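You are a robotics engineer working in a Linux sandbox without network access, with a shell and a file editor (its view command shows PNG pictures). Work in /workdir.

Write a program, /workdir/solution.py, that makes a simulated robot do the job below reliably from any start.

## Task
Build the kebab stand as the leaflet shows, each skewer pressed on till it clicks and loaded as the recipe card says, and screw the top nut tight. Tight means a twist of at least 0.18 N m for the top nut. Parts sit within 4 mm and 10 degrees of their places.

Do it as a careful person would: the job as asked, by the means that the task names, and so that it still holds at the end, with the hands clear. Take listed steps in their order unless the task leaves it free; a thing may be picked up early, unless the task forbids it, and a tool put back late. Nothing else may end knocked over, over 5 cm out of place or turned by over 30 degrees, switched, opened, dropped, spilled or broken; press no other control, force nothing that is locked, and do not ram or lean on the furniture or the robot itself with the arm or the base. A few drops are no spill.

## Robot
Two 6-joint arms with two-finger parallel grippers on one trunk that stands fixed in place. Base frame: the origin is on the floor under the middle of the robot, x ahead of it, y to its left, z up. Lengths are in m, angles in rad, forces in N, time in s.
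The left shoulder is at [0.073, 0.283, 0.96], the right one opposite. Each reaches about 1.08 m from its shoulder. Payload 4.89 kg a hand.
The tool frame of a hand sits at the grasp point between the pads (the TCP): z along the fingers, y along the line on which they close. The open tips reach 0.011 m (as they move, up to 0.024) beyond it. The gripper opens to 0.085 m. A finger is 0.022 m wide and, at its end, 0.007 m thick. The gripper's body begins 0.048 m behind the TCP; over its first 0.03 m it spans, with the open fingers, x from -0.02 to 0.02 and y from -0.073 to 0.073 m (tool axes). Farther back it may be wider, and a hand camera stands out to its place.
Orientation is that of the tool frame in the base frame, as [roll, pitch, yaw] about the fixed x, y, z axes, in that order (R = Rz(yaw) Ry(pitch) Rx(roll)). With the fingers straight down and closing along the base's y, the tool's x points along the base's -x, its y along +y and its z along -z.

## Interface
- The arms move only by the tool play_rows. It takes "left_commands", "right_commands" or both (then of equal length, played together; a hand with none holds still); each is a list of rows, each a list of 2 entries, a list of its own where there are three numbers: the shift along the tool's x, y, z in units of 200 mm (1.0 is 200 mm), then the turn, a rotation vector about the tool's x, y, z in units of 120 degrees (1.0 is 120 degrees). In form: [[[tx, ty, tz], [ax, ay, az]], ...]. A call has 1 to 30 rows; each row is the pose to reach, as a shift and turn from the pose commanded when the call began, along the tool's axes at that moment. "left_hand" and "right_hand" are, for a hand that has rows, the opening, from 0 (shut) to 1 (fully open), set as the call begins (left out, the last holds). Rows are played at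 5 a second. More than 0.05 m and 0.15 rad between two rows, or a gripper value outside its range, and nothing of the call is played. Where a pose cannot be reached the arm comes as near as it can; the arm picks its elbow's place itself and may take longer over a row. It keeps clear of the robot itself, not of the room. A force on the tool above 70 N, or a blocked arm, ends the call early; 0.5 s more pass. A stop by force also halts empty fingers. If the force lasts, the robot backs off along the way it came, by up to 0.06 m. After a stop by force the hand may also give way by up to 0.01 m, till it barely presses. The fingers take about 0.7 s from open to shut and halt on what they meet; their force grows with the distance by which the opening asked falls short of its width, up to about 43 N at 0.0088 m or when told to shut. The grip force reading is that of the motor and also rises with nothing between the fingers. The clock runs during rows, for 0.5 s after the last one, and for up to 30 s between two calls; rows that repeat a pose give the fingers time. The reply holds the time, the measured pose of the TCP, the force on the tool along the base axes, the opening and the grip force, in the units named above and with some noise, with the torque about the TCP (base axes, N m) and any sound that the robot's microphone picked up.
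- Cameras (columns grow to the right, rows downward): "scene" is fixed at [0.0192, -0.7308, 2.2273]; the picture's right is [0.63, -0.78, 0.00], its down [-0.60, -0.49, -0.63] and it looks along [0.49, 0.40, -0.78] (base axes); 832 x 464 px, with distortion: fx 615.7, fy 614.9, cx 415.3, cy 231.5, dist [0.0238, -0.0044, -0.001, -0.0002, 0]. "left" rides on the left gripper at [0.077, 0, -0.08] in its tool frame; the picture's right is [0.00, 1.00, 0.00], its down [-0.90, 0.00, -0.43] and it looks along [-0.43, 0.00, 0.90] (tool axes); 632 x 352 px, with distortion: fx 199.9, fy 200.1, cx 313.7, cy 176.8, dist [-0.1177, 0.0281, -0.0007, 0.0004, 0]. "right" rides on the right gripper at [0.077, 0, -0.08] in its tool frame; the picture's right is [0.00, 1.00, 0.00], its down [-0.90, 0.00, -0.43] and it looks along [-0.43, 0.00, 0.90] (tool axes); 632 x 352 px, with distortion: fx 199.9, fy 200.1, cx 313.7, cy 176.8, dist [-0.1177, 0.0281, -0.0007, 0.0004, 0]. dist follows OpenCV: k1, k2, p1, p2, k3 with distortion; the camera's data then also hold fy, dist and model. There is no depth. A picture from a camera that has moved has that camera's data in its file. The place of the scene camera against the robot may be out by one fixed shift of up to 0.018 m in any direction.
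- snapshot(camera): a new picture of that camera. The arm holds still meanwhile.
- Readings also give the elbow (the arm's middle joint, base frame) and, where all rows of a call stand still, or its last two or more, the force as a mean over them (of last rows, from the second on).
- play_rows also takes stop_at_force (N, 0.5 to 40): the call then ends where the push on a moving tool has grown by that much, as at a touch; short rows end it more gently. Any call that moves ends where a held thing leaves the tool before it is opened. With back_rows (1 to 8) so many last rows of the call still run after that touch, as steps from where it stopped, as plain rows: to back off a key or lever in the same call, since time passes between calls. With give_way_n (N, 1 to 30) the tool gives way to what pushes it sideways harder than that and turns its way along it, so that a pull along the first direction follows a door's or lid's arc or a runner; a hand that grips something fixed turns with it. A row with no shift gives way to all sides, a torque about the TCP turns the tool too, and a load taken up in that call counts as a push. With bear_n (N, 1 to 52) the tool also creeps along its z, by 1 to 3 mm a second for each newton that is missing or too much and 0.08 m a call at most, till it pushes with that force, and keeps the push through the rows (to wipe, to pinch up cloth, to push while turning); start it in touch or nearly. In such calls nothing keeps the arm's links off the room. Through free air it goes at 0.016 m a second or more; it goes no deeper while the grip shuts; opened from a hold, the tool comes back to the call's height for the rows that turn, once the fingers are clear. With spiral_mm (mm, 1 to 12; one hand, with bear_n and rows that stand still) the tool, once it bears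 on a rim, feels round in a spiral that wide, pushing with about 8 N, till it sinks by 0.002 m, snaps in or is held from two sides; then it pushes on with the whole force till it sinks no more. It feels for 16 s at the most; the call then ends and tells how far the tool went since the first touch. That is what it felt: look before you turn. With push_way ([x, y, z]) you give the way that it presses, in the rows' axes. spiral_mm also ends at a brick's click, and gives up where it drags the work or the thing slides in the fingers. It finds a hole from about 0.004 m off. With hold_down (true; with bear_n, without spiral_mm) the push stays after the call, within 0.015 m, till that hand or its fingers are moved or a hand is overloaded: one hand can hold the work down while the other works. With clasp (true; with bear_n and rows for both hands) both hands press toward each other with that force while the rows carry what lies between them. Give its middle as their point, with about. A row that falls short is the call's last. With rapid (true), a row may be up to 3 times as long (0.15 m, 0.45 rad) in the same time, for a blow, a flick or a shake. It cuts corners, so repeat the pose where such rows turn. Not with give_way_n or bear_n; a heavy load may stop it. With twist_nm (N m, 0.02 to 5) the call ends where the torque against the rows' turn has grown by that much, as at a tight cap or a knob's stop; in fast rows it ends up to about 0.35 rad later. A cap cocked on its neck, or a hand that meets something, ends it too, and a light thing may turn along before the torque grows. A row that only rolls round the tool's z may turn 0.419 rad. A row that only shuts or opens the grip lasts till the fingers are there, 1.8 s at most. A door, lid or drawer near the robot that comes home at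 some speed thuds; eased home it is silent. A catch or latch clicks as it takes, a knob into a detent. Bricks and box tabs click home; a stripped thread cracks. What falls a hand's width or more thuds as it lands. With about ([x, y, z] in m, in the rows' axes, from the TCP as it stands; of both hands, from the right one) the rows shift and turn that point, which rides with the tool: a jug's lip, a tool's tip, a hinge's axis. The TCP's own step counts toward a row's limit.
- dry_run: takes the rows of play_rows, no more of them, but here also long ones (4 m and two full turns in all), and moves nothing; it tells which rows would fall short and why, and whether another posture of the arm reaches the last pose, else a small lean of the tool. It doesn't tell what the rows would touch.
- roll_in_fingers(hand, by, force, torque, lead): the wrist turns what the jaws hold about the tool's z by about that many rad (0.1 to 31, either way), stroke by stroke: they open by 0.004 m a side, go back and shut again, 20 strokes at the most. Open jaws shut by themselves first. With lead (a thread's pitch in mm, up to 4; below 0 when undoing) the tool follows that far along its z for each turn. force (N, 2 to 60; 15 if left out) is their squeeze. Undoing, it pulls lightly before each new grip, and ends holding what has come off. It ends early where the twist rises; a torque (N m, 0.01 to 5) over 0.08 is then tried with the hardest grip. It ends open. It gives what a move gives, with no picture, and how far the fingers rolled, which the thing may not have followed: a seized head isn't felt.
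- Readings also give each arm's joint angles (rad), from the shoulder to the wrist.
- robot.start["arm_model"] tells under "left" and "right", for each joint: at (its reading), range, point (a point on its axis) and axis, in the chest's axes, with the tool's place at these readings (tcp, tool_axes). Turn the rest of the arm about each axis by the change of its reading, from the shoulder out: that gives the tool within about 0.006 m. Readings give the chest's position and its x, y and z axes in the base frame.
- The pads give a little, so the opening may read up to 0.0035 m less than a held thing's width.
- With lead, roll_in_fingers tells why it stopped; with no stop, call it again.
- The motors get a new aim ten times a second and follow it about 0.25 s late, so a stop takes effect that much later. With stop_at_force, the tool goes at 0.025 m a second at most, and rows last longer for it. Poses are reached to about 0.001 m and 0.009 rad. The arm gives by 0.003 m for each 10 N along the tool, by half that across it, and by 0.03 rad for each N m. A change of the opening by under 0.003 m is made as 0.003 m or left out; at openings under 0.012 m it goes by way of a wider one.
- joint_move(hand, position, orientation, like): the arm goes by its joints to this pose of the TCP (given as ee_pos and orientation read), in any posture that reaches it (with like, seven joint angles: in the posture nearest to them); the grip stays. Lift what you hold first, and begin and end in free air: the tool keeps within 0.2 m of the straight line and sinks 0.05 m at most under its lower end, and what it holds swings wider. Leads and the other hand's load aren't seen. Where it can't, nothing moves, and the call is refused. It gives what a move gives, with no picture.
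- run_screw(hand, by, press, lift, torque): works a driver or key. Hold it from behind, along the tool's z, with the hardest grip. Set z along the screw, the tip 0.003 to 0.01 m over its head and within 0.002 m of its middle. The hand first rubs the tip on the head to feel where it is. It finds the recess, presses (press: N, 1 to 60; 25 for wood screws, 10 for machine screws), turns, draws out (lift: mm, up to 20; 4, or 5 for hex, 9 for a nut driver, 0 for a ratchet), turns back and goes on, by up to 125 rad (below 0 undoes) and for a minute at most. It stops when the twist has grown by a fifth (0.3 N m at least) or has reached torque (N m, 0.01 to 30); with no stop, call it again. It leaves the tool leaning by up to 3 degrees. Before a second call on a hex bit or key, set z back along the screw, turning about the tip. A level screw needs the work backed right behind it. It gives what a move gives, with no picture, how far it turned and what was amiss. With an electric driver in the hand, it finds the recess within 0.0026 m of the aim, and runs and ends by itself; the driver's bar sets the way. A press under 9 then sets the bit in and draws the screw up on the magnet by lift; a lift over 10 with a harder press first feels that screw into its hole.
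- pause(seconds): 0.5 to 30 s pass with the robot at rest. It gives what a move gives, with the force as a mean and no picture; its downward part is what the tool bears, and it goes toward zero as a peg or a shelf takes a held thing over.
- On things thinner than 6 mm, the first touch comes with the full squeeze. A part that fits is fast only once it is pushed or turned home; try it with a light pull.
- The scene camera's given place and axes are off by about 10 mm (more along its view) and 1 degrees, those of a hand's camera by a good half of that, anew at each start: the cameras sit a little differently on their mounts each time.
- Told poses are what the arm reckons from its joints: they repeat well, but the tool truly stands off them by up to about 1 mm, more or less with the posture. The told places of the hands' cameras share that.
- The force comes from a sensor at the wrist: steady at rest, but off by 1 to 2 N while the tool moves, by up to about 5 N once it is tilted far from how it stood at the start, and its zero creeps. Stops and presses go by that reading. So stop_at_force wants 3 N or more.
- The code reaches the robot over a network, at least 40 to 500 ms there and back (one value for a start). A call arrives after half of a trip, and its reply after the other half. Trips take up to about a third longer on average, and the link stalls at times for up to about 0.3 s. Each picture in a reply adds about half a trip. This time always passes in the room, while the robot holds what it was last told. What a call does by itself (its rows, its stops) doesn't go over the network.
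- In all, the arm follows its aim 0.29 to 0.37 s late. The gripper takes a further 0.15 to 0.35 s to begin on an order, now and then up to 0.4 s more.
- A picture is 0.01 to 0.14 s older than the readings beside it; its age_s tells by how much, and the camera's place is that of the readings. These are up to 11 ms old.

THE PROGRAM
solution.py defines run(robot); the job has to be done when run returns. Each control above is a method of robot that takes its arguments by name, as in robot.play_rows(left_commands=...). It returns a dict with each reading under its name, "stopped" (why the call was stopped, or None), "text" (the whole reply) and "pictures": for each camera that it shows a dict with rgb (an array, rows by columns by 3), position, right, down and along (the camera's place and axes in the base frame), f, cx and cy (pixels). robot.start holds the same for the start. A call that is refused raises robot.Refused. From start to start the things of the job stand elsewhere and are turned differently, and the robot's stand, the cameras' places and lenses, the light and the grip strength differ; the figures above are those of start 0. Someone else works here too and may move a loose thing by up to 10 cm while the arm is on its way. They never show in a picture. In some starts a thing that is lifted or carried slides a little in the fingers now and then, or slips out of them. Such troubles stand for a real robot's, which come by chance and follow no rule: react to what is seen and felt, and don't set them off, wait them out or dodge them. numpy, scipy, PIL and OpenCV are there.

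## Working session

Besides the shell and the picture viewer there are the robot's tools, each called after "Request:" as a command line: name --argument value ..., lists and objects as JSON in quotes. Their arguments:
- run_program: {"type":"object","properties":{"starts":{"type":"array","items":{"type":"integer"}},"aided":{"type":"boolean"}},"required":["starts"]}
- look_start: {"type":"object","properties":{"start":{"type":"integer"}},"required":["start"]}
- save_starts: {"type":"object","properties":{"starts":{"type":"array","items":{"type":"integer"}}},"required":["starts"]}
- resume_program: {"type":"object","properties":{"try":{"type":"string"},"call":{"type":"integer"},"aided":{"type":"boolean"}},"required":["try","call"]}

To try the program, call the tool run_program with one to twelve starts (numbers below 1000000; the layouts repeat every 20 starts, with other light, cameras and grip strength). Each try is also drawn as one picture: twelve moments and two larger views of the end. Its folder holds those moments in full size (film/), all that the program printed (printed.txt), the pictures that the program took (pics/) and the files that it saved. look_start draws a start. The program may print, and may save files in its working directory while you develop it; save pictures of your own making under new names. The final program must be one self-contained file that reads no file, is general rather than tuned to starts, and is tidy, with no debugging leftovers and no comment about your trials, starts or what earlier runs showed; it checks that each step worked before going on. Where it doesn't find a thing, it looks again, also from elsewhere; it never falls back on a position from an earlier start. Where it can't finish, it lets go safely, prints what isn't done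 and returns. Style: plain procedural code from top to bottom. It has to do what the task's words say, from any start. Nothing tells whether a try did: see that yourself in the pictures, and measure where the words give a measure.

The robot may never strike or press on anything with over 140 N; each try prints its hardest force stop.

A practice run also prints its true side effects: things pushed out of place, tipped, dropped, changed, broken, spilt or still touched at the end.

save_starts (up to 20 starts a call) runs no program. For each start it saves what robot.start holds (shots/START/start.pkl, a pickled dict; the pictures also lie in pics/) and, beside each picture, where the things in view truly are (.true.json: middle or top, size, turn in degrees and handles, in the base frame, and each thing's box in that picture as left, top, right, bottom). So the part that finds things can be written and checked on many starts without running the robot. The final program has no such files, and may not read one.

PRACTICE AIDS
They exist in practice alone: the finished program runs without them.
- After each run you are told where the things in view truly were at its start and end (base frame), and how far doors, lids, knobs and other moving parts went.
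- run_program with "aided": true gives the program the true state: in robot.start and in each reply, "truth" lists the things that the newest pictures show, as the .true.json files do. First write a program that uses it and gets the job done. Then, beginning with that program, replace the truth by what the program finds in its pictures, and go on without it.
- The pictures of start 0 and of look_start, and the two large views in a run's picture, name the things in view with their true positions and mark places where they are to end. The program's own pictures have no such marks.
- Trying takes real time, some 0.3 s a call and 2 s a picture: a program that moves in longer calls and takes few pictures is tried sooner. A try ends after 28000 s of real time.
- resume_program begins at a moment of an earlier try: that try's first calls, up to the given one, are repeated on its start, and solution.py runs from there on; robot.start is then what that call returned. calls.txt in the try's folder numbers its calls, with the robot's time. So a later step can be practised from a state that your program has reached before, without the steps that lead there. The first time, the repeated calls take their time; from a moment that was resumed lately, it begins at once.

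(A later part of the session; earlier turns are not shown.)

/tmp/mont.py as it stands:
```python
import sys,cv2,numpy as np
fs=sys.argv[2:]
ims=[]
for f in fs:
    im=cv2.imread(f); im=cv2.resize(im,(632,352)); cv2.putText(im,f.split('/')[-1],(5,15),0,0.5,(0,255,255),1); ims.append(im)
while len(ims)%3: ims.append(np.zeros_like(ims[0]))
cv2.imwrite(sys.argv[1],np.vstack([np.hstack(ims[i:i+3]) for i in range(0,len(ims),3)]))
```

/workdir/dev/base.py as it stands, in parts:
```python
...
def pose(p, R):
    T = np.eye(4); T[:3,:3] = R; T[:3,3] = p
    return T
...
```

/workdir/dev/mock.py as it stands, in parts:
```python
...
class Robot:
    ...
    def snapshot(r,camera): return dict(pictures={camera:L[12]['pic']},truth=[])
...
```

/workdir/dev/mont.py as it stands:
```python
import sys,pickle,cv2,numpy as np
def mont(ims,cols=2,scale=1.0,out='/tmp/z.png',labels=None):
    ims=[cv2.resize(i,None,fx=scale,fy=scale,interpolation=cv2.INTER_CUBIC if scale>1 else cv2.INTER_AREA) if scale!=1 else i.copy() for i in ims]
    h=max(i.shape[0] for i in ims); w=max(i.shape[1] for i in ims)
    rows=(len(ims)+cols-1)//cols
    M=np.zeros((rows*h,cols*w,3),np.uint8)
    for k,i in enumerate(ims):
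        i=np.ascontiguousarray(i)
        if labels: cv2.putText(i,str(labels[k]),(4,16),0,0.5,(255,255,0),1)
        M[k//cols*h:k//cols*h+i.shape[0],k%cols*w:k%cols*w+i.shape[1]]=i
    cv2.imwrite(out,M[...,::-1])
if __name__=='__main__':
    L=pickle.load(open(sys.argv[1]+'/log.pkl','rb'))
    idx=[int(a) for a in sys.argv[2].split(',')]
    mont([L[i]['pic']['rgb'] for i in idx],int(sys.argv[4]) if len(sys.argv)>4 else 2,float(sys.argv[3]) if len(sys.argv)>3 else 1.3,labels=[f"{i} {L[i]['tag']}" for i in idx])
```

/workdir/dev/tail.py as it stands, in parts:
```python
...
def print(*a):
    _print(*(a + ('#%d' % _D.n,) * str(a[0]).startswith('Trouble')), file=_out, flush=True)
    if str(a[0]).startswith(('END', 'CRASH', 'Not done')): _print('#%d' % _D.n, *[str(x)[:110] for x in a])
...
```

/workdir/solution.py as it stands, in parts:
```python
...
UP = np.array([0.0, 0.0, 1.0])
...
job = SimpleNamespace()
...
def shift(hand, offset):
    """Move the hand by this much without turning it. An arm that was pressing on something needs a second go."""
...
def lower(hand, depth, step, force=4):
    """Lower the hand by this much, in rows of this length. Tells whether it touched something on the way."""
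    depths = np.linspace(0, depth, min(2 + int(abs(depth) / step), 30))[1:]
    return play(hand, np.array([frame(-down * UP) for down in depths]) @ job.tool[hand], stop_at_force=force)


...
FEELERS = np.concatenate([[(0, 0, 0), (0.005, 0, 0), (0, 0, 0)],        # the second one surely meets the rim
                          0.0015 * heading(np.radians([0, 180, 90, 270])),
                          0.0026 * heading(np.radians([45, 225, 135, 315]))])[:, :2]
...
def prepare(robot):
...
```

```bash
cd /workdir/runs/055_start2005; python3 /tmp/mont.py /tmp/m.png pics/656_right.png pics/662_right.png pics/666_right.png pics/761_right.png pics/766_right.png pics/770_right.png; sed -n '664,720p' calls.txt | awk '{printf "%s:%s ",$1,$2}'; echo;  sed -n '770,820p' calls.txt | awk '{printf "%s:%s ",$1,$2}'; cd /workdir; sed -n '1400,1732p' solution.py; sed -n '1805,1846p' solution.py
```

```text
664:1372.0 665:1372.2 666:1377.2 667:1377.5 668:1382.5 669:1382.8 670:1386.2 671:1386.4 672:1390.5 673:1390.7 674:1394.5 675:1394.8 676:1397.6 677:1397.8 678:1402.3 679:1402.5 680:1406.5 681:1406.7 682:1410.4 683:1410.8 684:1412.4 685:1416.9 686:1421.4 687:1424.3 688:1424.5 689:1428.1 690:1428.4 691:1432.4 692:1432.7 693:1438.7 694:1438.9 695:1443.3 696:1443.6 697:1447.6 698:1447.8 699:1459.1 700:1463.2 701:1468.5 702:1470.2 703:1470.4 704:1472.3 705:1475.8 706:1477.5 707:1479.0 708:1479.2 709:1481.2 710:1485.6 711:1487.5 712:1487.8 713:1489.2 714:1490.5 715:1491.8 716:1495.2 717:1496.5 718:1497.8 719:1501.7 720:1502.8 
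770:1672.9 771:1674.4 772:1682.1 773:1684.2 774:1688.9 775:1691.3 776:1692.8 777:1700.1 778:1702.0 779:1706.7 780:1708.4 781:1709.9 782:1716.0 783:1717.7 784:1722.3 785:1724.5 786:1726.0 787:1732.8 788:1734.8 789:1739.5 790:1741.6 791:1743.1 792:1748.4 793:1750.1 794:1754.7 795:1756.9 796:1758.3 797:1766.8 798:1768.3 799:1773.0 800:1774.7 801:1776.2 802:1781.5 803:1783.0 804:1787.7 805:1789.8 806:1791.2 807:1796.7 808:1798.1 809:1802.8 810:1805.0 811:1806.5 812:1808.5 813:1813.9 814:1815.3 815:1817.0 816:1822.5 

# ---------------------------------------------------------------- taking and putting down

def carrying_pose(place, height, yaw, tilt):
    """The hand pose that brings the underside of the held thing to this place and height."""
    pose = np.array([0, 0, 0, yaw, tilt], float)
    pose[:3] = np.append(place, height) - (tool_frames(pose) @ job.grasp)[:3, 3]
    return pose


def bring_to(hand, place, height):
    """Shift the hand till the underside of the held thing is at this place and height."""
    for _ in range(3):
        miss = np.append(place, height) - held_pose(hand)[:3, 3]
        if np.linalg.norm(miss * [1, 1, 0.3]) < 0.0004:
            break
        shift(hand, miss)


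def note_slide(hand, depth):
    """Note that the held thing hangs this much lower in the fingers."""
    job.grasp = np.linalg.inv(job.tool[hand]) @ frame(-depth * UP) @ held_pose(hand)


def close_softly(hand, kind):
    """Shut the fingers again and again, a hair more each time, till they just feel a thing. Tells whether they do."""
    for opening in GRIP[kind][3] - 0.00015 * np.arange(7):
        set_opening(hand, opening)
        forces = []
        for _ in range(7):
            wait(hand, 1)
            forces.append(job.reply[f"{hand}_gripper_force"])
        if np.mean(forces) > 0.5:
            return True
        set_opening(hand, GRIP[kind][2] + PLAY)
    return False


def close_firmly(hand, kind):
    set_opening(hand, GRIP[kind][3])
    wait(hand)
    return grips(hand, kind)


def close_on(hand, kind):
    if not (close_softly(hand, kind) if kind == "tomato" else close_firmly(hand, kind)):
        raise Trouble(f"the fingers have not got the {kind}")


def grip(thing, hand, planned, hover=HOVER):
    """Look at a thing from close over it, and shut the fingers on it."""
    kind, turns = thing.kind, TURNS.get(thing.kind, (0.0,))
    travel(hand, planned + [0, 0, hover, 0, 0])
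    set_opening(hand, GRIP[kind][2] + PLAY)
    pose, share = measure(kind, thing.pose, [look(hand)], 0.008, turns, obstacles(thing))
    if share < 0.4:
        thing.placed = False
        raise Trouble(f"the {kind} is no longer where it was")
    aim = planned + [*(pose - thing.pose)[:3, 3], wrap(yaw_of(pose) - yaw_of(thing.pose)), 0]
    move(hand, aim + [0, 0, hover - 0.005, 0, 0])
    if lower(hand, job.pose[hand][2] - aim[2], 0.004):
        raise Trouble(f"the fingers met something on their way to the {kind}")
    if np.linalg.norm(aim[:3] - job.pose[hand][:3]) > 0.0008:
        shift(hand, aim[:3] - job.pose[hand][:3])
    close_on(hand, kind)
    thing.pose = measure(kind, pose, [look(hand)], 0.004, turns, obstacles(thing))[0]
    job.grasp = np.linalg.inv(job.tool[hand]) @ thing.pose


def take(thing, plan):
    """Grip a thing and lift it."""
    hand = plan.hand
    grip(thing, hand, plan.grip)
    job.held, thing.plan = thing, plan
    job.way_back = SimpleNamespace(hand=hand, yaw=job.pose[hand][3], tilt=plan.tilt,
                                   goal=SimpleNamespace(place=thing.pose[:2, 3], seat=thing.pose[2, 3]))
    shift(hand, (0.04 if thing.kind == "skewer" else HOVER) * UP)
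    if thing.kind == "skewer":
        slides = np.outer(np.arange(-0.003, 0.043, 0.001), -UP)
        seen = search_pose(outline("skewer"), held_pose(hand), [look(hand)], obstacles(), slides)
        slide = held_pose(hand)[2, 3] - seen[2, 3]
        if slide > 0.009:
            note_slide(hand, slide)
            set_down(hand, job.way_back.goal)
            raise Trouble("the skewer has slid down in the fingers")


def set_down(hand, goal):
    """Lower the held thing on to the spot or into the rack's hole under it, let go, and rise."""
    thing, height = job.held, SIZE[job.held.kind][1]
    if thing.kind == "skewer" and np.isclose(goal.seat, RACK_FLOOR):
        feel_for_hole(thing, SimpleNamespace(place=goal.place, entry=RACK_TOP, hover=held_pose(hand)[2, 3]))
    elif not lower(hand, max(held_pose(hand)[2, 3] - goal.seat - 0.014, 0.001), 0.004):
        lower(hand, 0.022, 0.0015, force=3)
    job.held, pose = None, held_pose(hand)
    thing.pose = frame([*apply(pose, [0, 0, height / 2])[:2], goal.seat], yaw_of(pose))
    set_opening(hand, GRIP[thing.kind][2] + PLAY)
    rise_to(hand, max(job.pose[hand][2], goal.seat + height) + HOVER)


def put_down(plan):
    """Carry the held thing to a free spot and leave it there."""
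    hand, goal = plan.hand, plan.goal
    travel(hand, carrying_pose(goal.place, goal.seat + 0.04, plan.yaw, plan.tilt))
    bring_to(hand, goal.place, goal.seat + 0.04)
    set_down(hand, goal)


def fetch(kind, peg=None):
    """Take a thing of this kind in a grip in which it can go on the stand, if need be by way of a free spot."""
    for _ in range(4):
        if not loose(kind):
            raise Trouble(f"no {kind} is to be seen")
        plan, thing = plan_step(loose(kind), stand_goal(kind, peg))
        take(thing, plan)
        if plan.goal.on_stand:
            return thing
        put_down(plan)
    raise Trouble(f"no grip brings the {kind} to the stand")


def clear_behind_stand():
    """Bring out the pieces that the loaded skewers would keep the hands from."""
    pegs = [stand_goal("skewer", peg).place for peg in range(3)]
    loaded = np.concatenate([row_of_balls((*place, TABLE), (*place, COLLAR_TOP), 0.024) for place in pegs])
    for thing in [thing for kind in FOODS for thing in loose(kind)]:
        balls = np.concatenate([obstacles(thing), loaded])
        if any(np.sum(pick_options(hand, thing, tilt, balls)[1] < 1.5) > 1 for tilt in TILTS for hand in SIDE):
            continue
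        plan = next(filter(None, (plan_carry(thing, spot) for spot in free_spots(thing)[:10])), None)
        if plan:
            take(thing, plan)
            put_down(plan)


# ---------------------------------------------------------------- standing fallen things up

def turn_up(thing):
    """Take a fallen thing, turn it upright or half way there, and set it on a free spot."""
    plan = plan_righting(thing)
    hand = plan.hand
    set_opening(hand, GRIP[thing.kind][2] + PLAY)
    travel(hand, plan.grip + [0, 0, HOVER, 0, 0])
    if lower(hand, job.pose[hand][2] - plan.grip[2], 0.002, force=3):
        shift(hand, 0.001 * UP)
    if job.pose[hand][2] > plan.grip[2] + 0.006:
        raise Trouble(f"the fingers met something on their way to the fallen {thing.kind}")
    close_on(hand, thing.kind)
    job.held, job.way_back, job.grasp = thing, plan, np.linalg.inv(job.tool[hand]) @ thing.pose
    shift(hand, HOVER * UP)
    put_down(plan)


def stand_up(thing, views):
    """Add views of a thing from all round to these, and turn it till it is seen to stand as it should."""
    for _ in range(4):
        near = look_round(thing)
        if not seen_standing(thing, near):
            area = np.repeat(middle_of(thing)[:2], 2) + [-0.1, 0.1, -0.1, 0.1]
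            thing.pose = find_fallen(thing, area, near + views)
        if seen_standing(thing, near):
            return
        turn_up(thing)
        views = []
    raise Trouble(f"the {thing.kind} does not stay upright")


def recover(views):
    """See in the views of a survey that all things are there; find those that have fallen, and stand them up."""
    if lacking("holder"):
        raise Trouble("the holder is not to be seen")
    for kind in ("skewer", *FOODS, "cup", "nut"):
        for thing in loose(kind):
            if kind in FOODS and not seen_standing(thing, views) or kind == "nut" and kind in job.dropped:
                job.things = [other for other in job.things if other is not thing]
        while lacking(kind):
            thing = new_thing(kind, None)
            thing.pose = find_fallen(thing, WORK_AREA, views)
            job.things.append(thing)
            stand_up(thing, views)
        job.dropped.discard(kind)


# ---------------------------------------------------------------- putting things on the stand

FEELERS = np.concatenate([[(0, 0, 0), (0.005, 0, 0), (0, 0, 0)],        # the second one surely meets the rim
                          0.0015 * heading(np.radians([0, 180, 90, 270])),
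                          0.0026 * heading(np.radians([45, 225, 135, 315]))])[:, :2]


def check_stand(view):
    """Measure the stand anew in this view; its turn only if the view shows its handle."""
    blockers = [balls_of(thing.kind, held_pose(view.hand) if thing is job.held else thing.pose)
                for thing in job.things if thing is not job.stand]
    blockers = np.concatenate(blockers)
    handle_shown = len(visible_edges(outline("stand")[-32:], job.stand.pose, view, blockers)[0]) > 20
    turns = TURNS["stand"] if handle_shown else (0.0,)
    pose, share = measure("stand", job.stand.pose, [view], 0.006, turns, blockers)
    if share < 0.4 or not handle_shown and np.linalg.norm((pose - job.stand.pose)[:2, 3]) > 0.003:
        raise Trouble("the stand is no longer where it was")
    move_stand(pose)


def bring_over_rod(thing):
    """Carry the held thing to its rod or peg, and tell its goal as measured from there."""
    plan, hand = thing.plan, thing.plan.hand
    travel(hand, carrying_pose(plan.goal.place, plan.goal.hover, plan.yaw, plan.tilt))
    check_stand(look(hand))
    goal = stand_goal(thing.kind, plan.goal.peg)
    if thing.kind == "holder":
        turn = wrap(goal.yaw - yaw_of(held_pose(hand)), 2 * np.pi / 3)
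        move(hand, carrying_pose(goal.place, goal.hover, job.pose[hand][3] + turn, plan.tilt))
    return goal


def feel_for_hole(thing, goal):
    """Lower the held thing on to its rod or peg, feeling round for the hole. Tells whether it came to rest."""
    hand, rim, height = thing.plan.hand, goal.entry, goal.hover
    for offset in FEELERS:
        bring_to(hand, goal.place + offset, height)
        touched = lower(hand, height - rim + 0.014, 0.0015)
        height = held_pose(hand)[2, 3]
        if height < rim - (0.003 if thing.kind == "nut" else 0.006):
            note_slide(hand, rim - goal.entry)
            return touched
        rim, height = max(rim, height), height + 0.014
        shift(hand, 0.014 * UP)
    raise Trouble(f"the {thing.kind} does not go on")


def thread(thing):
    """Bring the held thing on to its rod or peg, and note it as placed. Tells whether it will go no lower."""
    goal, job.clicked = bring_over_rod(thing), False
    try:
        touched = feel_for_hole(thing, goal)
    except Trouble:
        if job.held:
            raise
        touched = True          # it fell right over its rod; whether it has found its place is checked afterwards
    job.held, thing.placed, thing.peg = None, True, goal.peg
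    thing.pose = frame([*goal.place, goal.seat], yaw_of(held_pose(thing.plan.hand)))
    return touched


def leave_on_stand(thing):
    """Open the fingers, and rise over the thing and its rod."""
    set_opening(thing.plan.hand, GRIP[thing.kind][2] + PLAY)
    rise_to(thing.plan.hand, max(thing.plan.goal.entry, thing.pose[2, 3] + SIZE[thing.kind][1]) + 0.036)


def fit_skewer(peg):
    if not stack(peg):
        skewer = fetch("skewer", peg)
        thread(skewer)
        leave_on_stand(skewer)
    press_home(stack(peg)[0])


def press_home(skewer):
    """Press on the skewer's point with the end of a finger till it clicks."""
    hand, pose = skewer.plan.hand, np.array([0, 0, 0, skewer.plan.yaw, skewer.plan.tilt])
    point, finger_end = apply(skewer.pose, [0, 0, SIZE["skewer"][1] + 0.008]), [0, 0.0035, finger_reach(0.0)]
    pose[:3] = point - apply(tool_frames(pose), finger_end)
    set_opening(hand, 0.0)
    travel(hand, pose)
    shift(hand, point - apply(job.tool[hand], finger_end))
    felt = lower(hand, 0.016, 0.0015) and apply(job.tool[hand], finger_end)[2] > point[2] - 0.011
    if not (felt or job.clicked):
        skewer.placed = False
        raise Trouble("the skewer does not stand on its peg")
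    for force in (15, 25, 35, 45, 52):
        if not job.clicked:
            play(hand, np.array([job.tool[hand]] * 6), bear_n=force, push_way=downward(hand))
    rise_to(hand, job.pose[hand][2] + 0.02)
    if not job.clicked:
        raise Trouble("the skewer has not clicked")
    set_opening(hand, 0.04)


def fit_food(kind, peg, layer):
    if len(stack(peg)) <= layer:
        piece = fetch(kind, peg)
        if not thread(piece):
            lower(piece.plan.hand, held_pose(piece.plan.hand)[2, 3] - piece.plan.release, 0.005)
        leave_on_stand(piece)
        make_sure_of(piece)


def fit_on_post(kind):
    """Slide the holder or the cup down the post till it is felt to sit."""
    if len(stack(None)) <= POST_PARTS.index(kind):
        part = fetch(kind)
        hand, seat = part.plan.hand, part.plan.goal.seat
        thread(part)
        for _ in range(4):
            if held_pose(hand)[2, 3] > seat + 0.012 and grips(hand, kind):
                lower(hand, held_pose(hand)[2, 3] - seat - 0.008, 0.003, force=8)
        felt = grips(hand, kind) and lower(hand, 0.016, 0.0015) and grips(hand, kind)
        if felt and held_pose(hand)[2, 3] > seat + 0.012:
            job.held, part.placed = part, False
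            raise Trouble(f"the {kind} does not go all the way down")
        leave_on_stand(part)
        if not felt:
            make_sure_of(part)


def make_sure_of(thing):
    """See that a thing has come to rest in its place on the stand, if need be from all round."""
    if not shows(look(thing.plan.hand), thing.kind, thing.pose, obstacles(thing)):
        thing.placed = False
        views = steep_views(survey(), thing.pose[:3, 3])
        if not any(shows(view, thing.kind, thing.pose, obstacles()) for view in views):
            raise Trouble(f"the {thing.kind} is not in its place")
        thing.placed = True
        job.things.append(thing)


def turned_poses(pose, axis, angles):
    """A hand pose turned about the upright line through this point."""
    poses = np.tile(pose, (len(angles), 1))
    poses[:, :3] = axis + Rotation.from_rotvec(np.outer(angles, UP)).apply(pose[:3] - axis)
    poses[:, 3] += angles
    return poses


def turn_about_nut(hand, angle, row, pitch=0.0, **options):
    """Turn the hand about the nut's axis, in rows of about this angle. Tells whether a twist has stopped it."""
    angles = np.linspace(0, angle, min(2 + int(abs(angle) / row), 30))[1:]
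    helix = np.array([frame(share * pitch / (2 * np.pi) * UP, share) for share in np.append(angles, angle)])
    return play(hand, held_pose(hand) @ helix @ np.linalg.inv(job.grasp), **options)


def prepare(robot):
    chest = np.array(robot.start["chest position"])
    job.robot, job.hand, job.held, job.clicked = robot, "left", None, False
    job.shoulder = {hand: chest + robot.start["arm_model"][hand]["point"][0] for hand in SIDE}
    job.tool, job.pose, job.width = {}, {}, {}
    job.mount, job.casts = {hand: np.zeros(6) for hand in SIDE}, {hand: [] for hand in SIDE}
    job.calibrated, job.surveys, job.card_looks = set(), 0, 0
    job.recipe, job.first_views, job.dropped = [], None, set()
    job.board, job.signs = frame([0, 0, TABLE]), ground_grid(CELL, TABLE)[-1]
    job.stand, job.things = new_thing("stand", frame([0, 0, TABLE])), []
    job.stand.placed = True
    note(robot.start)


def withdraw():
    """Let go of whatever is still held, and take the hand out of the way."""
    for _ in range(3):
        try:
            back_off()
            return travel(job.hand, PARKED[job.hand])
        except Trouble as trouble:
            print(f"Trouble: {trouble}.")


def run(robot):
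    prepare(robot)
    try:
        persist(travel, "right", PARKED["right"])
        persist(survey)
        persist(learn_recipe)
        persist(clear_behind_stand)
        for peg in range(3):
            persist(fit_skewer, peg)
        for layer, peg in itertools.product((1, 2, 3, 4), range(3)):
            persist(fit_food, job.recipe[peg][layer - 1], peg, layer)
        persist(fit_on_post, "holder")
        persist(fit_on_post, "cup")
        persist(fit_nut)
    except Trouble as trouble:
        count = sum(thing.placed and thing is not job.stand for thing in job.things)
        print(f"Not done: {trouble}. {count} of the 18 things are on the stand, and the nut is not tight.")
    withdraw()
```

View /tmp/m.png

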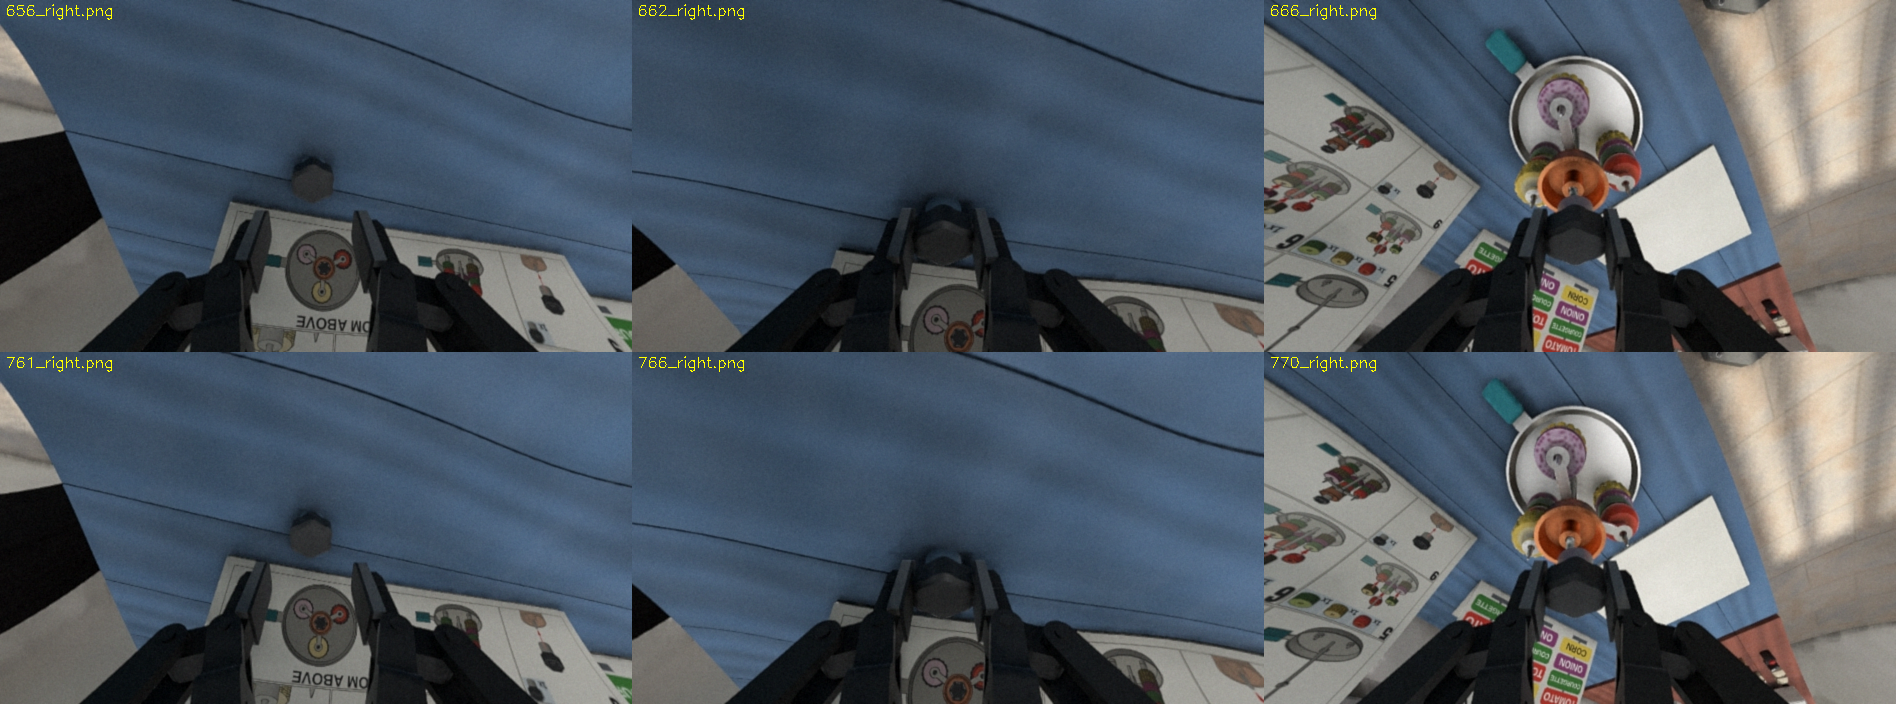

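```bash
cd /workdir; sed -n '598,664p' runs/055_start2005/calls.txt | awk '{printf "%s:%s%s ",$1,$2,($4=="snapshot"?"S":"")}'; echo; sed -n '1,116p' solution.py; sed -n '1140,1290p' solution.py; sed -n '860,886p' solution.py; cat dev/x9.py
```

```text
598:1239.2 599:1243.4 600:1246.7 601:1248.2 602:1248.4S 603:1250.3 604:1253.8 605:1256.1 606:1257.6 607:1257.9S 608:1259.9 609:1264.3 610:1266.2 611:1266.5S 612:1270.3 613:1271.6 614:1272.9 615:1276.3 616:1277.6 617:1278.9 618:1282.0 619:1283.3 620:1284.6 621:1285.8 622:1287.1 623:1290.5 624:1291.8 625:1293.1 626:1296.3 627:1297.7 628:1298.9 629:1300.2 630:1301.5 631:1304.7 632:1306.0 633:1307.3 634:1310.6 635:1311.9 636:1313.2 637:1316.7 638:1318.0 639:1319.3 640:1320.6 641:1323.8 642:1325.1 643:1326.4 644:1327.6 645:1328.9 646:1332.2 647:1333.5 648:1334.7 649:1338.1 650:1339.4 651:1340.7 652:1345.2 653:1347.7 654:1349.0 655:1350.3 656:1351.6 657:1353.9 658:1357.1 659:1358.6 660:1360.5 661:1362.2 662:1366.7 663:1366.9S 664:1372.0 
"""Build the kebab stand: skewers, four layers of food, holder, butter cup and top nut.

Only the hand cameras are used. A hand's pose is [x, y, z, yaw, tilt]: the tool points straight down at
tilt 0, and leans about its closing axis otherwise. A thing's pose is the 4x4 frame of the middle of its
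underside. Lengths are in m, angles in rad.
"""
import heapq
import itertools
from types import SimpleNamespace

import cv2
import numpy as np
from scipy import ndimage
from scipy.optimize import least_squares
from scipy.spatial.distance import cdist
from scipy.spatial.transform import Rotation

# ---------------------------------------------------------------- the workplace and the parts

SIDE = {"right": -1, "left": 1}
TABLE, BOARD = 0.740, 0.748                 # heights of the table top and the cutting board
BOARD_HALF = (0.15, 0.13)                   # half the board's length and width
RACK_FLOOR, RACK_TOP = 0.745, 0.755         # of the holes in which the skewers stand at first
PAN_FLOOR = 0.744
TABLE_COLOUR = np.array([0.298, 0.386, 0.5])
WORK_AREA = (0.50, 1.24, -0.80, 0.70)       # x from, x to, y from, y to
SIGN_LEAN, SIGN_HEIGHT = 0.5, 0.27          # leaflet and recipe card: set-back per height, and height

FOODS = ("corn", "onion", "courgette", "tomato")
SIZE = {  # radius, height
    "corn": (0.024, 0.026), "onion": (0.0225, 0.017), "courgette": (0.0205, 0.019), "tomato": (0.020, 0.022),
    "skewer": (0.011, 0.132), "holder": (0.012, 0.018), "cup": (0.027, 0.022), "nut": (0.017, 0.028),
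    "stand": (0.091, 0.172), "rack": (0.075, 0.015), "board": (0.195, 0.008),
}
USUAL_LEAN = 0.3                            # of a piece that lies across the board's edge
HOLE_SHADE = 0.0006                         # how far under a piece's top its hole looks darkest
PEG_RADIUS = 0.052
PEG_ANGLES = np.radians([210, 90, -30])     # LEFT, BACK and RIGHT on the card, counted from the handle
PEG_TOP, PEG_SEAT, FOOT_HEIGHT = 0.760, 0.750, 0.018
COLLAR_TOP, POST_TOP = 0.860, 0.912
POST_PARTS = ("holder", "cup", "nut")
THREAD_PITCH = 0.001
ATTEMPTS = 8                                # for each step of the job

UP = np.array([0.0, 0.0, 1.0])
NO_BALLS = np.zeros((0, 4))                 # bodies are modelled as balls: x, y, z, radius
job = SimpleNamespace()


class Trouble(Exception):
    """A step did not work out; it may be tried again."""


# ---------------------------------------------------------------- geometry

def wrap(angle, period=2 * np.pi):
    return (angle + period / 2) % period - period / 2


def heading(angle):
    angle = np.asarray(angle, float)
    return np.stack([np.cos(angle), np.sin(angle), np.zeros_like(angle)], -1)


def frame(position, yaw=0.0):
    result = np.eye(4)
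    result[:3, :3] = Rotation.from_rotvec(UP * yaw).as_matrix()
    result[:3, 3] = position
    return result


def yaw_of(pose):
    return np.arctan2(pose[1, 0], pose[0, 0])


def lean_of(pose):
    return np.arccos(np.clip(pose[2, 2], -1, 1))


def apply(pose, points):
    return np.asarray(points) @ pose[:3, :3].T + pose[:3, 3]


def tool_frames(poses):
    """4x4 frames of the tool for one or many hand poses."""
    poses = np.asarray(poses, float)
    ahead, tilt = heading(poses[..., 3]), poses[..., 4, None]
    result = np.zeros(poses.shape[:-1] + (4, 4))
    result[..., :3, 0] = -np.cos(tilt) * ahead - np.sin(tilt) * UP
    result[..., :3, 1] = heading(poses[..., 3] + np.pi / 2)
    result[..., :3, 2] = np.sin(tilt) * ahead - np.cos(tilt) * UP
    result[..., :3, 3] = poses[..., :3]
    result[..., 3, 3] = 1
    return result


def finger_reach(width):
    return 0.024 - 0.013 * ((width - 0.012) / 0.073) ** 2


def gripper_boxes(width):
    """Low and high corners of boxes round the half of the hand on the tool's +y side."""
    tip, pad = finger_reach(width), width / 2
    boxes = np.array([
        [-0.011, pad, tip - 0.012, 0.011, pad + 0.009, tip],
        [-0.011, pad, -0.020, 0.011, pad + 0.014, tip - 0.012],
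        [-0.020, max(pad - 0.012, 0.006), -0.048, 0.020, pad + 0.032, -0.017],
        [-0.020, -0.01, -0.100, 0.020, 0.073, -0.048],
        [-0.038, -0.01, -0.140, 0.038, 0.040, -0.080],
        [-0.056, -0.01, -0.122, -0.030, 0.018, -0.078],
        [0.057, -0.01, -0.120, 0.099, 0.018, -0.078],
        [0.030, -0.01, -0.130, 0.072, 0.018, -0.098]])
    return boxes[:, :3], boxes[:, 3:]


# ---------------------------------------------------------------- pictures
# ---------------------------------------------------------------- moving

def note(reply):
    """Keep the newest readings."""
    for hand, side in SIDE.items():
        tool = frame(reply[f"{hand}_ee_pos"])
        tool[:3, :3] = Rotation.from_euler("xyz", reply[f"{hand}_orientation"]).as_matrix()
        joints = reply[f"{hand}_joint angles"]
        rolled = side * (joints[6] - joints[0])
        yaw = rolled + wrap(np.arctan2(-tool[0, 1], tool[1, 1]) - rolled)
        job.tool[hand], job.width[hand] = tool, reply[f"{hand}_gripper_width"]
        job.pose[hand] = np.array([*tool[:3, 3], yaw, np.arctan2(-tool[2, 0], -tool[2, 2])])
    job.reply, job.clicked = reply, job.clicked or "snap" in str(reply.get("heard"))


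def send(hand, tools, **options):
    """Send the tool through these frames. Tells why the call ended early, if it did."""
    steps = np.linalg.inv(job.tool[hand]) @ tools
    turns = Rotation.from_matrix(steps[:, :3, :3]).as_rotvec() / np.radians(120)
    rows = np.stack([steps[:, :3, 3] / 0.2, turns], 1).round(6).tolist()
    try:
        note(job.robot.play_rows(**{f"{hand}_commands": rows}, **options))
    except job.robot.Refused as refusal:
        raise Trouble(f"the robot refused a move: {refusal}")
    return job.reply["stopped"]


def wait(hand, rows=3):
    send(hand, np.array([job.tool[hand]] * rows))


def grips(hand, kind):
    """Whether the fingers feel a thing of this kind between them."""
    width, force = GRIP[kind][2], job.reply[f"{hand}_gripper_force"]
    return max(width - 0.006, 0.002) < job.width[hand] < width + 0.004 and force > 1.5


def held_pose(hand):
    return job.tool[hand] @ job.grasp


def carries(hand):
    """Whether the held thing is still in the hand. A tomato is held too lightly to feel that, so it is looked for."""
    if job.held.kind != "tomato":
        return grips(hand, job.held.kind)
    view = look(hand)
    colours = sample(view.rgb, project(view, balls_of("tomato", held_pose(hand))[None, :, :3]))
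    return in_hues(cv2.cvtColor(colours, cv2.COLOR_RGB2HSV), *FOOD_HUES["tomato"]).mean() > 0.55


def play(hand, tools, **options):
    """Send the tool through these frames. Tells whether a touch or a twist has ended the call early."""
    stopped = send(hand, tools, **options)
    if stopped and "left the tool" in stopped:
        wait(hand, 6)
        stopped = None
        if job.held and carries(hand):
            raise Trouble(f"the {job.held.kind} has shifted in the {hand} hand")
    if job.held and not carries(hand):
        kind, job.held = job.held.kind, None
        job.dropped.add(kind)
        raise Trouble(f"the {kind} slipped out of the {hand} hand")
    if stopped and not options.keys() & {"stop_at_force", "twist_nm", "bear_n"}:
        raise Trouble(f"the {hand} arm was stopped: {stopped}")
    return bool(stopped)


def eased(count):
    """The shares of a way that rows have covered if they start and end softly, and one row at rest."""
    share = np.append(np.arange(1, count + 1) / count, 1.0)
    return share ** 2 * (3 - 2 * share)


def move(hand, goal):
    """Go straight to a hand pose."""
    change = goal - job.pose[hand]
    count = 2 + int(max(np.linalg.norm(change[:3]) / 0.03, np.linalg.norm(change[3:]) / 0.09))
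    legs = 1 + count // 27
    for end in np.linspace(job.pose[hand], goal, legs + 1)[1:]:
        start = job.pose[hand]
        play(hand, tool_frames(start + np.outer(eased(1 + count // legs), end - start)))
    if way_length(job.pose[hand], goal) > 0.012:
        raise Trouble(f"the {hand} hand did not get where it was sent")


def shift(hand, offset):
    """Move the hand by this much without turning it. An arm that was pressing on something needs a second go."""
    goal = job.tool[hand][:3, 3] + offset
    for _ in range(3):
        shares = eased(1 + int(np.linalg.norm(offset) / 0.015))
        play(hand, np.array([frame(share * offset) for share in shares]) @ job.tool[hand])
        offset = goal - job.tool[hand][:3, 3]
        if np.linalg.norm(offset) < 0.003:
            return
    raise Trouble(f"the {hand} hand did not get where it was sent")


def rise_to(hand, height):
    """Go straight up to this height, or as far as the arm reaches."""
    rises = np.arange(0, height - job.pose[hand][2] + 0.002, 0.002)
    spare = arm_layout(hand, job.pose[hand] + np.outer(rises, [0, 0, 1, 0, 0]))[0]
    if np.any(spare > -0.006):
        shift(hand, rises[spare > -0.006][-1] * UP)


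def lower(hand, depth, step, force=4):
    """Lower the hand by this much, in rows of this length. Tells whether it touched something on the way."""
    depths = np.linspace(0, depth, min(2 + int(abs(depth) / step), 30))[1:]
    return play(hand, np.array([frame(-down * UP) for down in depths]) @ job.tool[hand], stop_at_force=force)


def set_opening(hand, width):
    play(hand, job.tool[hand][None], **{f"{hand}_hand": min(width / 0.085, 1.0)})


def downward(hand):
    """The way straight down, in the tool's axes."""
    return (-job.tool[hand][2, :3]).tolist()


def travel(hand, goal):
    """Take a clear way to a hand pose; the other hand goes out of the way first."""
    if hand != job.hand:
        travel(job.hand, PARKED[job.hand])
        job.hand = hand
    load = balls_of(job.held.kind, job.grasp) if job.held else NO_BALLS
    for corner in plan_way(hand, job.pose[hand], goal, job.width[hand], load):
        move(hand, corner)


def look(hand):
    return make_view(hand, job.robot.snapshot(camera=hand)["pictures"][hand], job.tool[hand], job.width[hand])


# ---------------------------------------------------------------- looking over the table

SURVEY = {
    "right": [(0.68, -0.52, 1.03, 0, 0), (0.80, -0.50, 1.02, 1.5, 0), (0.78, -0.32, 1.0, 0, 0),
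              (0.82, -0.22, 1.01, -1.5, 0), (0.72, 0.02, 0.98, -1.9, -0.1), (0.72, 0.02, 1.0, -0.9, 0),
              (0.70, -0.12, 1.03, 0, 0.1), (0.72, 0.05, 0.98, 0, 0.35), (0.72, 0.05, 0.98, 1.2, 0),
              (0.74, 0.05, 0.98, 2.2, -0.1), (0.78, 0.05, 0.98, 3.0, -0.5)],
    "left": [(0.68, 0.42, 1.03, 0, 0), (0.74, 0.28, 1.0, 0.9, 0), (0.76, 0.25, 0.98, 1.9, -0.1),
             (0.76, 0.05, 1.0, 0, 0), (0.76, 0.22, 0.98, -1.2, 0), (0.78, 0.22, 0.98, -2.2, -0.1),
             (0.84, 0.22, 0.98, -3.0, -0.5)],
}
OTHER_PLACES = [(0, 0, 0, 0, 0), (-0.04, 0.05, 0.01, 0.2, -0.1), (-0.02, -0.05, 0.02, -0.2, 0.1)]
CARD_VIEWS = [(0.78, 0.15, 1.02, 0, 0.75), (0.72, 0.25, 1.04, 0, 0.7), (0.72, 0.02, 1.04, 0, 0.7)]
TURNS = {"stand": np.radians([-4, -2, 0, 2, 4]), "board": np.radians([-3, -1.5, 0, 1.5, 3]),
         "holder": np.radians([-4, 0, 4]), "nut": np.radians(np.arange(-30, 30, 6))}


    return best if best.cost < np.inf else None


def stack(peg):
    """What is on a peg, or with None on the post, from the bottom up."""
    things = [thing for thing in job.things if thing.placed and thing.peg == peg and thing is not job.stand]
    return sorted(things, key=lambda thing: thing.pose[2, 3])


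def stand_goal(kind, peg=None):
    """Where a thing goes on the stand, and its heights: over its rod, at the rod's end, when let go, and seated."""
    place, yaw = job.stand.pose[:2, 3], yaw_of(job.stand.pose) + PEG_ANGLES[0]
    if peg is not None:
        place = apply(job.stand.pose, PEG_RADIUS * heading(PEG_ANGLES[peg]))[:2]
    if kind == "skewer":
        entry, seat = PEG_TOP, PEG_SEAT
    elif kind in FOODS:
        entry = PEG_SEAT + SIZE["skewer"][1]
        seat = PEG_SEAT + FOOT_HEIGHT + sum(SIZE[thing.kind][1] for thing in stack(peg)[1:])
    else:
        entry = POST_TOP
        seat = COLLAR_TOP + sum(SIZE[part][1] for part in POST_PARTS[:POST_PARTS.index(kind)])
    release = np.maximum(seat + 0.008, (0.81, entry - 0.035)) if kind in FOODS else (seat, seat)
    return SimpleNamespace(place=place, yaw=yaw, hover=entry + (0.05 if kind == "skewer" else 0.015), entry=entry,
                           release=release, seat=seat, on_stand=True, peg=peg)


import glob as _gl
def _load(robot, run, n):
    fs = sorted(_gl.glob('/workdir/runs/%s/v*.pk' % run))
    _restore(robot, [f for f in fs if int(f[-7:-3]) <= n][-1]); _D.n = n
    ds = [_pk.load(open(f, 'rb')) for f in fs[:18]]
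    job.first_views = [make_view(d['hand'], d['pic'], d['tool'], d['width']) for d in ds if d['ctx'] == 'survey']
def _run(robot):
    _load(robot, '052_start1005', 190)
    for k in range(2):
        try: back_off(); recover(survey()); break
        except Trouble as e: print('Trouble', e)
    for k in range(3):
        sk = [t for t in loose('skewer') if t.pose[2, 3] > 0.743]
        plan, thing = plan_step(sk, stand_goal('skewer', 1)); take(thing, plan)
        job.way_back.goal.place = job.way_back.goal.place + [(0, 0), (0.0016, 0), (-0.0012, 0.0015)][k]
        back_off()
    persist(fit_skewer, 1); persist(fit_skewer, 2); withdraw()
def _verdict(robot): return ''
```

```bash
cd /workdir; cp solution.py /workdir/dev/solution_055.py; cat > dev/probe1.py <<'E'


def run(robot):
    prepare(robot)
    hand = "right"
    p0 = job.tool[hand][:3, 3].copy()
    print("start", job.pose[hand].round(4), job.width[hand], job.reply["right_gripper_force"])
    offs = list(FEELERS) + [(x / 1000, y / 1000) for x in (-6, -4, 4, 6) for y in (0,)] + [(0, y / 1000) for y in (-6, -4, 4, 6)]
    for o in offs:
        for _ in range(2):
            shift(hand, p0 + [*o, 0] - job.tool[hand][:3, 3])
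        t = lower(hand, 0.029, 0.0015)
        print(np.round(np.array(o) * 1000, 1), t, ((job.tool[hand][:3, 3] - p0) * 1000).round(1), np.round(job.reply["right_wrist_force"], 1))
        shift(hand, [0, 0, p0[2] - job.tool[hand][2, 3]] * UP)
    robot.snapshot(camera="right")
E
cat dev/solution_055.py dev/probe1.py > solution.py
```

```text
(no output)
```

Request:
resume_program --try "055_start2005" --call 611 --aided true

```text
start 2005: the program ran to its end; ended at 1407 s after 77 calls; force stops 0; side effects: kebab knob is still touched; picture: runs/056_start2005/film.png
truly, at the start (base frame, m): kebab stand middle [0.84, -0.05, 0.826], turned -90.0 degrees; corn wheel middle [0.851, 0.111, 0.757], turned -7.0 degrees; onion round middle [0.982, -0.03, 0.748], turned -92.0 degrees; courgette round middle [1.03, 0.152, 0.749], turned 87.0 degrees; tomato chunk middle [0.935, 0.153, 0.759], turned 71.0 degrees; courgette round middle [0.694, 0.354, 0.757], turned 56.0 degrees; tomato chunk middle [0.795, 0.391, 0.759], turned 76.0 degrees; corn wheel middle [0.685, 0.263, 0.76], turned 87.0 degrees; onion round middle [0.681, 0.06, 0.748], turned 88.0 degrees; onion round middle [0.874, 0.36, 0.756], turned -43.0 degrees; courgette round middle [0.871, 0.225, 0.757], turned 123.0 degrees; tomato chunk middle [0.703, 0.139, 0.759], turned -36.0 degrees; corn wheel middle [0.991, 0.473, 0.753], turned 92.0 degrees; three-armed holder middle [0.851, -0.274, 0.749], turned 104.0 degrees; butter cup middle [0.809, -0.444, 0.751], turned -95.0 degrees; upright skewer middle [0.715, -0.233, 0.811], turned -91.0 degrees
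truly, at the end (base frame, m): kebab stand middle [0.84, -0.05, 0.826], turned -90.0 degrees; corn wheel middle [0.814, -0.066, 0.822], turned -8.0 degrees; onion round middle [0.815, -0.066, 0.844], turned -76.0 degrees; courgette round middle [0.815, 0.026, 0.821], turned 52.0 degrees; tomato chunk middle [0.814, 0.024, 0.841], turned 70.0 degrees; courgette round middle [0.814, -0.065, 0.778], turned 61.0 degrees; tomato chunk middle [0.813, -0.065, 0.798], turned 77.0 degrees; corn wheel middle [0.892, -0.021, 0.839], turned 86.0 degrees; onion round middle [0.892, -0.021, 0.777], turned 89.0 degrees; onion round middle [0.814, 0.026, 0.803], turned -48.0 degrees; courgette round middle [0.891, -0.021, 0.795], turned 123.0 degrees; tomato chunk middle [0.891, -0.02, 0.815], turned -37.0 degrees; corn wheel middle [0.813, 0.025, 0.781], turned 51.0 degrees; three-armed holder middle [0.834, -0.032, 0.869], turned 151.0 degrees; butter cup middle [0.84, -0.02, 0.889], turned -96.0 degrees; upright skewer middle [0.814, -0.065, 0.816], turned -92.0 degrees
start [ 0.8345 -0.0229  0.9594  0.8763  0.092 ] 0.0336 44.2
[0. 0.] True [  0.5   0.2 -14.2] [0.4 0.9 1.3]
[5. 0.] True [  5.4  -0.5 -14.5] [0.6 0.4 1.6]
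[0. 0.] True [ -0.2  -0.5 -14.4] [0.2 0.4 1.2]
[1.5 0. ] True [  1.5   0.  -14.3] [0.6 0.3 1.6]
[-1.5  0. ] True [ -2.6   0.5 -14.5] [-0.1  0.3  1.4]
[0.  1.5] True [ -0.2   1.5 -14.6] [0.4 0.4 1.8]
[-0.  -1.5] True [ -0.1  -1.8 -14.4] [0.3 0.8 1.6]
[1.8 1.8] True [  3.1   1.6 -15.6] [1.3 0.6 1.2]
[-1.8 -1.8] True [ -1.8  -1.7 -14.3] [0.3 0.1 1.5]
[-1.8  1.8] True [ -2.1   1.9 -14.5] [0.4 0.5 1.5]
[ 1.8 -1.8] True [  2.2  -2.  -14.4] [0.  0.6 1.8]
[-6.  0.] True [ -6.1  -0.1 -14.4] [0.6 0.8 2. ]
[-4.  0.] True [ -3.7  -0.2 -14.6] [0.5 0.4 1.3]
[4. 0.] True [  4.5   1.1 -16.5] [ 0.2  1.6 -0.3]
[6. 0.] True [  6.8   0.5 -14.3] [0.2 0.6 1.5]
[ 0. -6.] True [ -0.5  -6.  -14.4] [0.1 0.8 1.1]
[ 0. -4.] True [  0.9  -4.2 -14.6] [0.4 1.2 1.4]
[0. 4.] True [  0.5   3.9 -14.4] [0.4 0.9 1.7]
[0. 6.] True [  0.2   6.  -14.5] [0.3 0.4 1.4]
```

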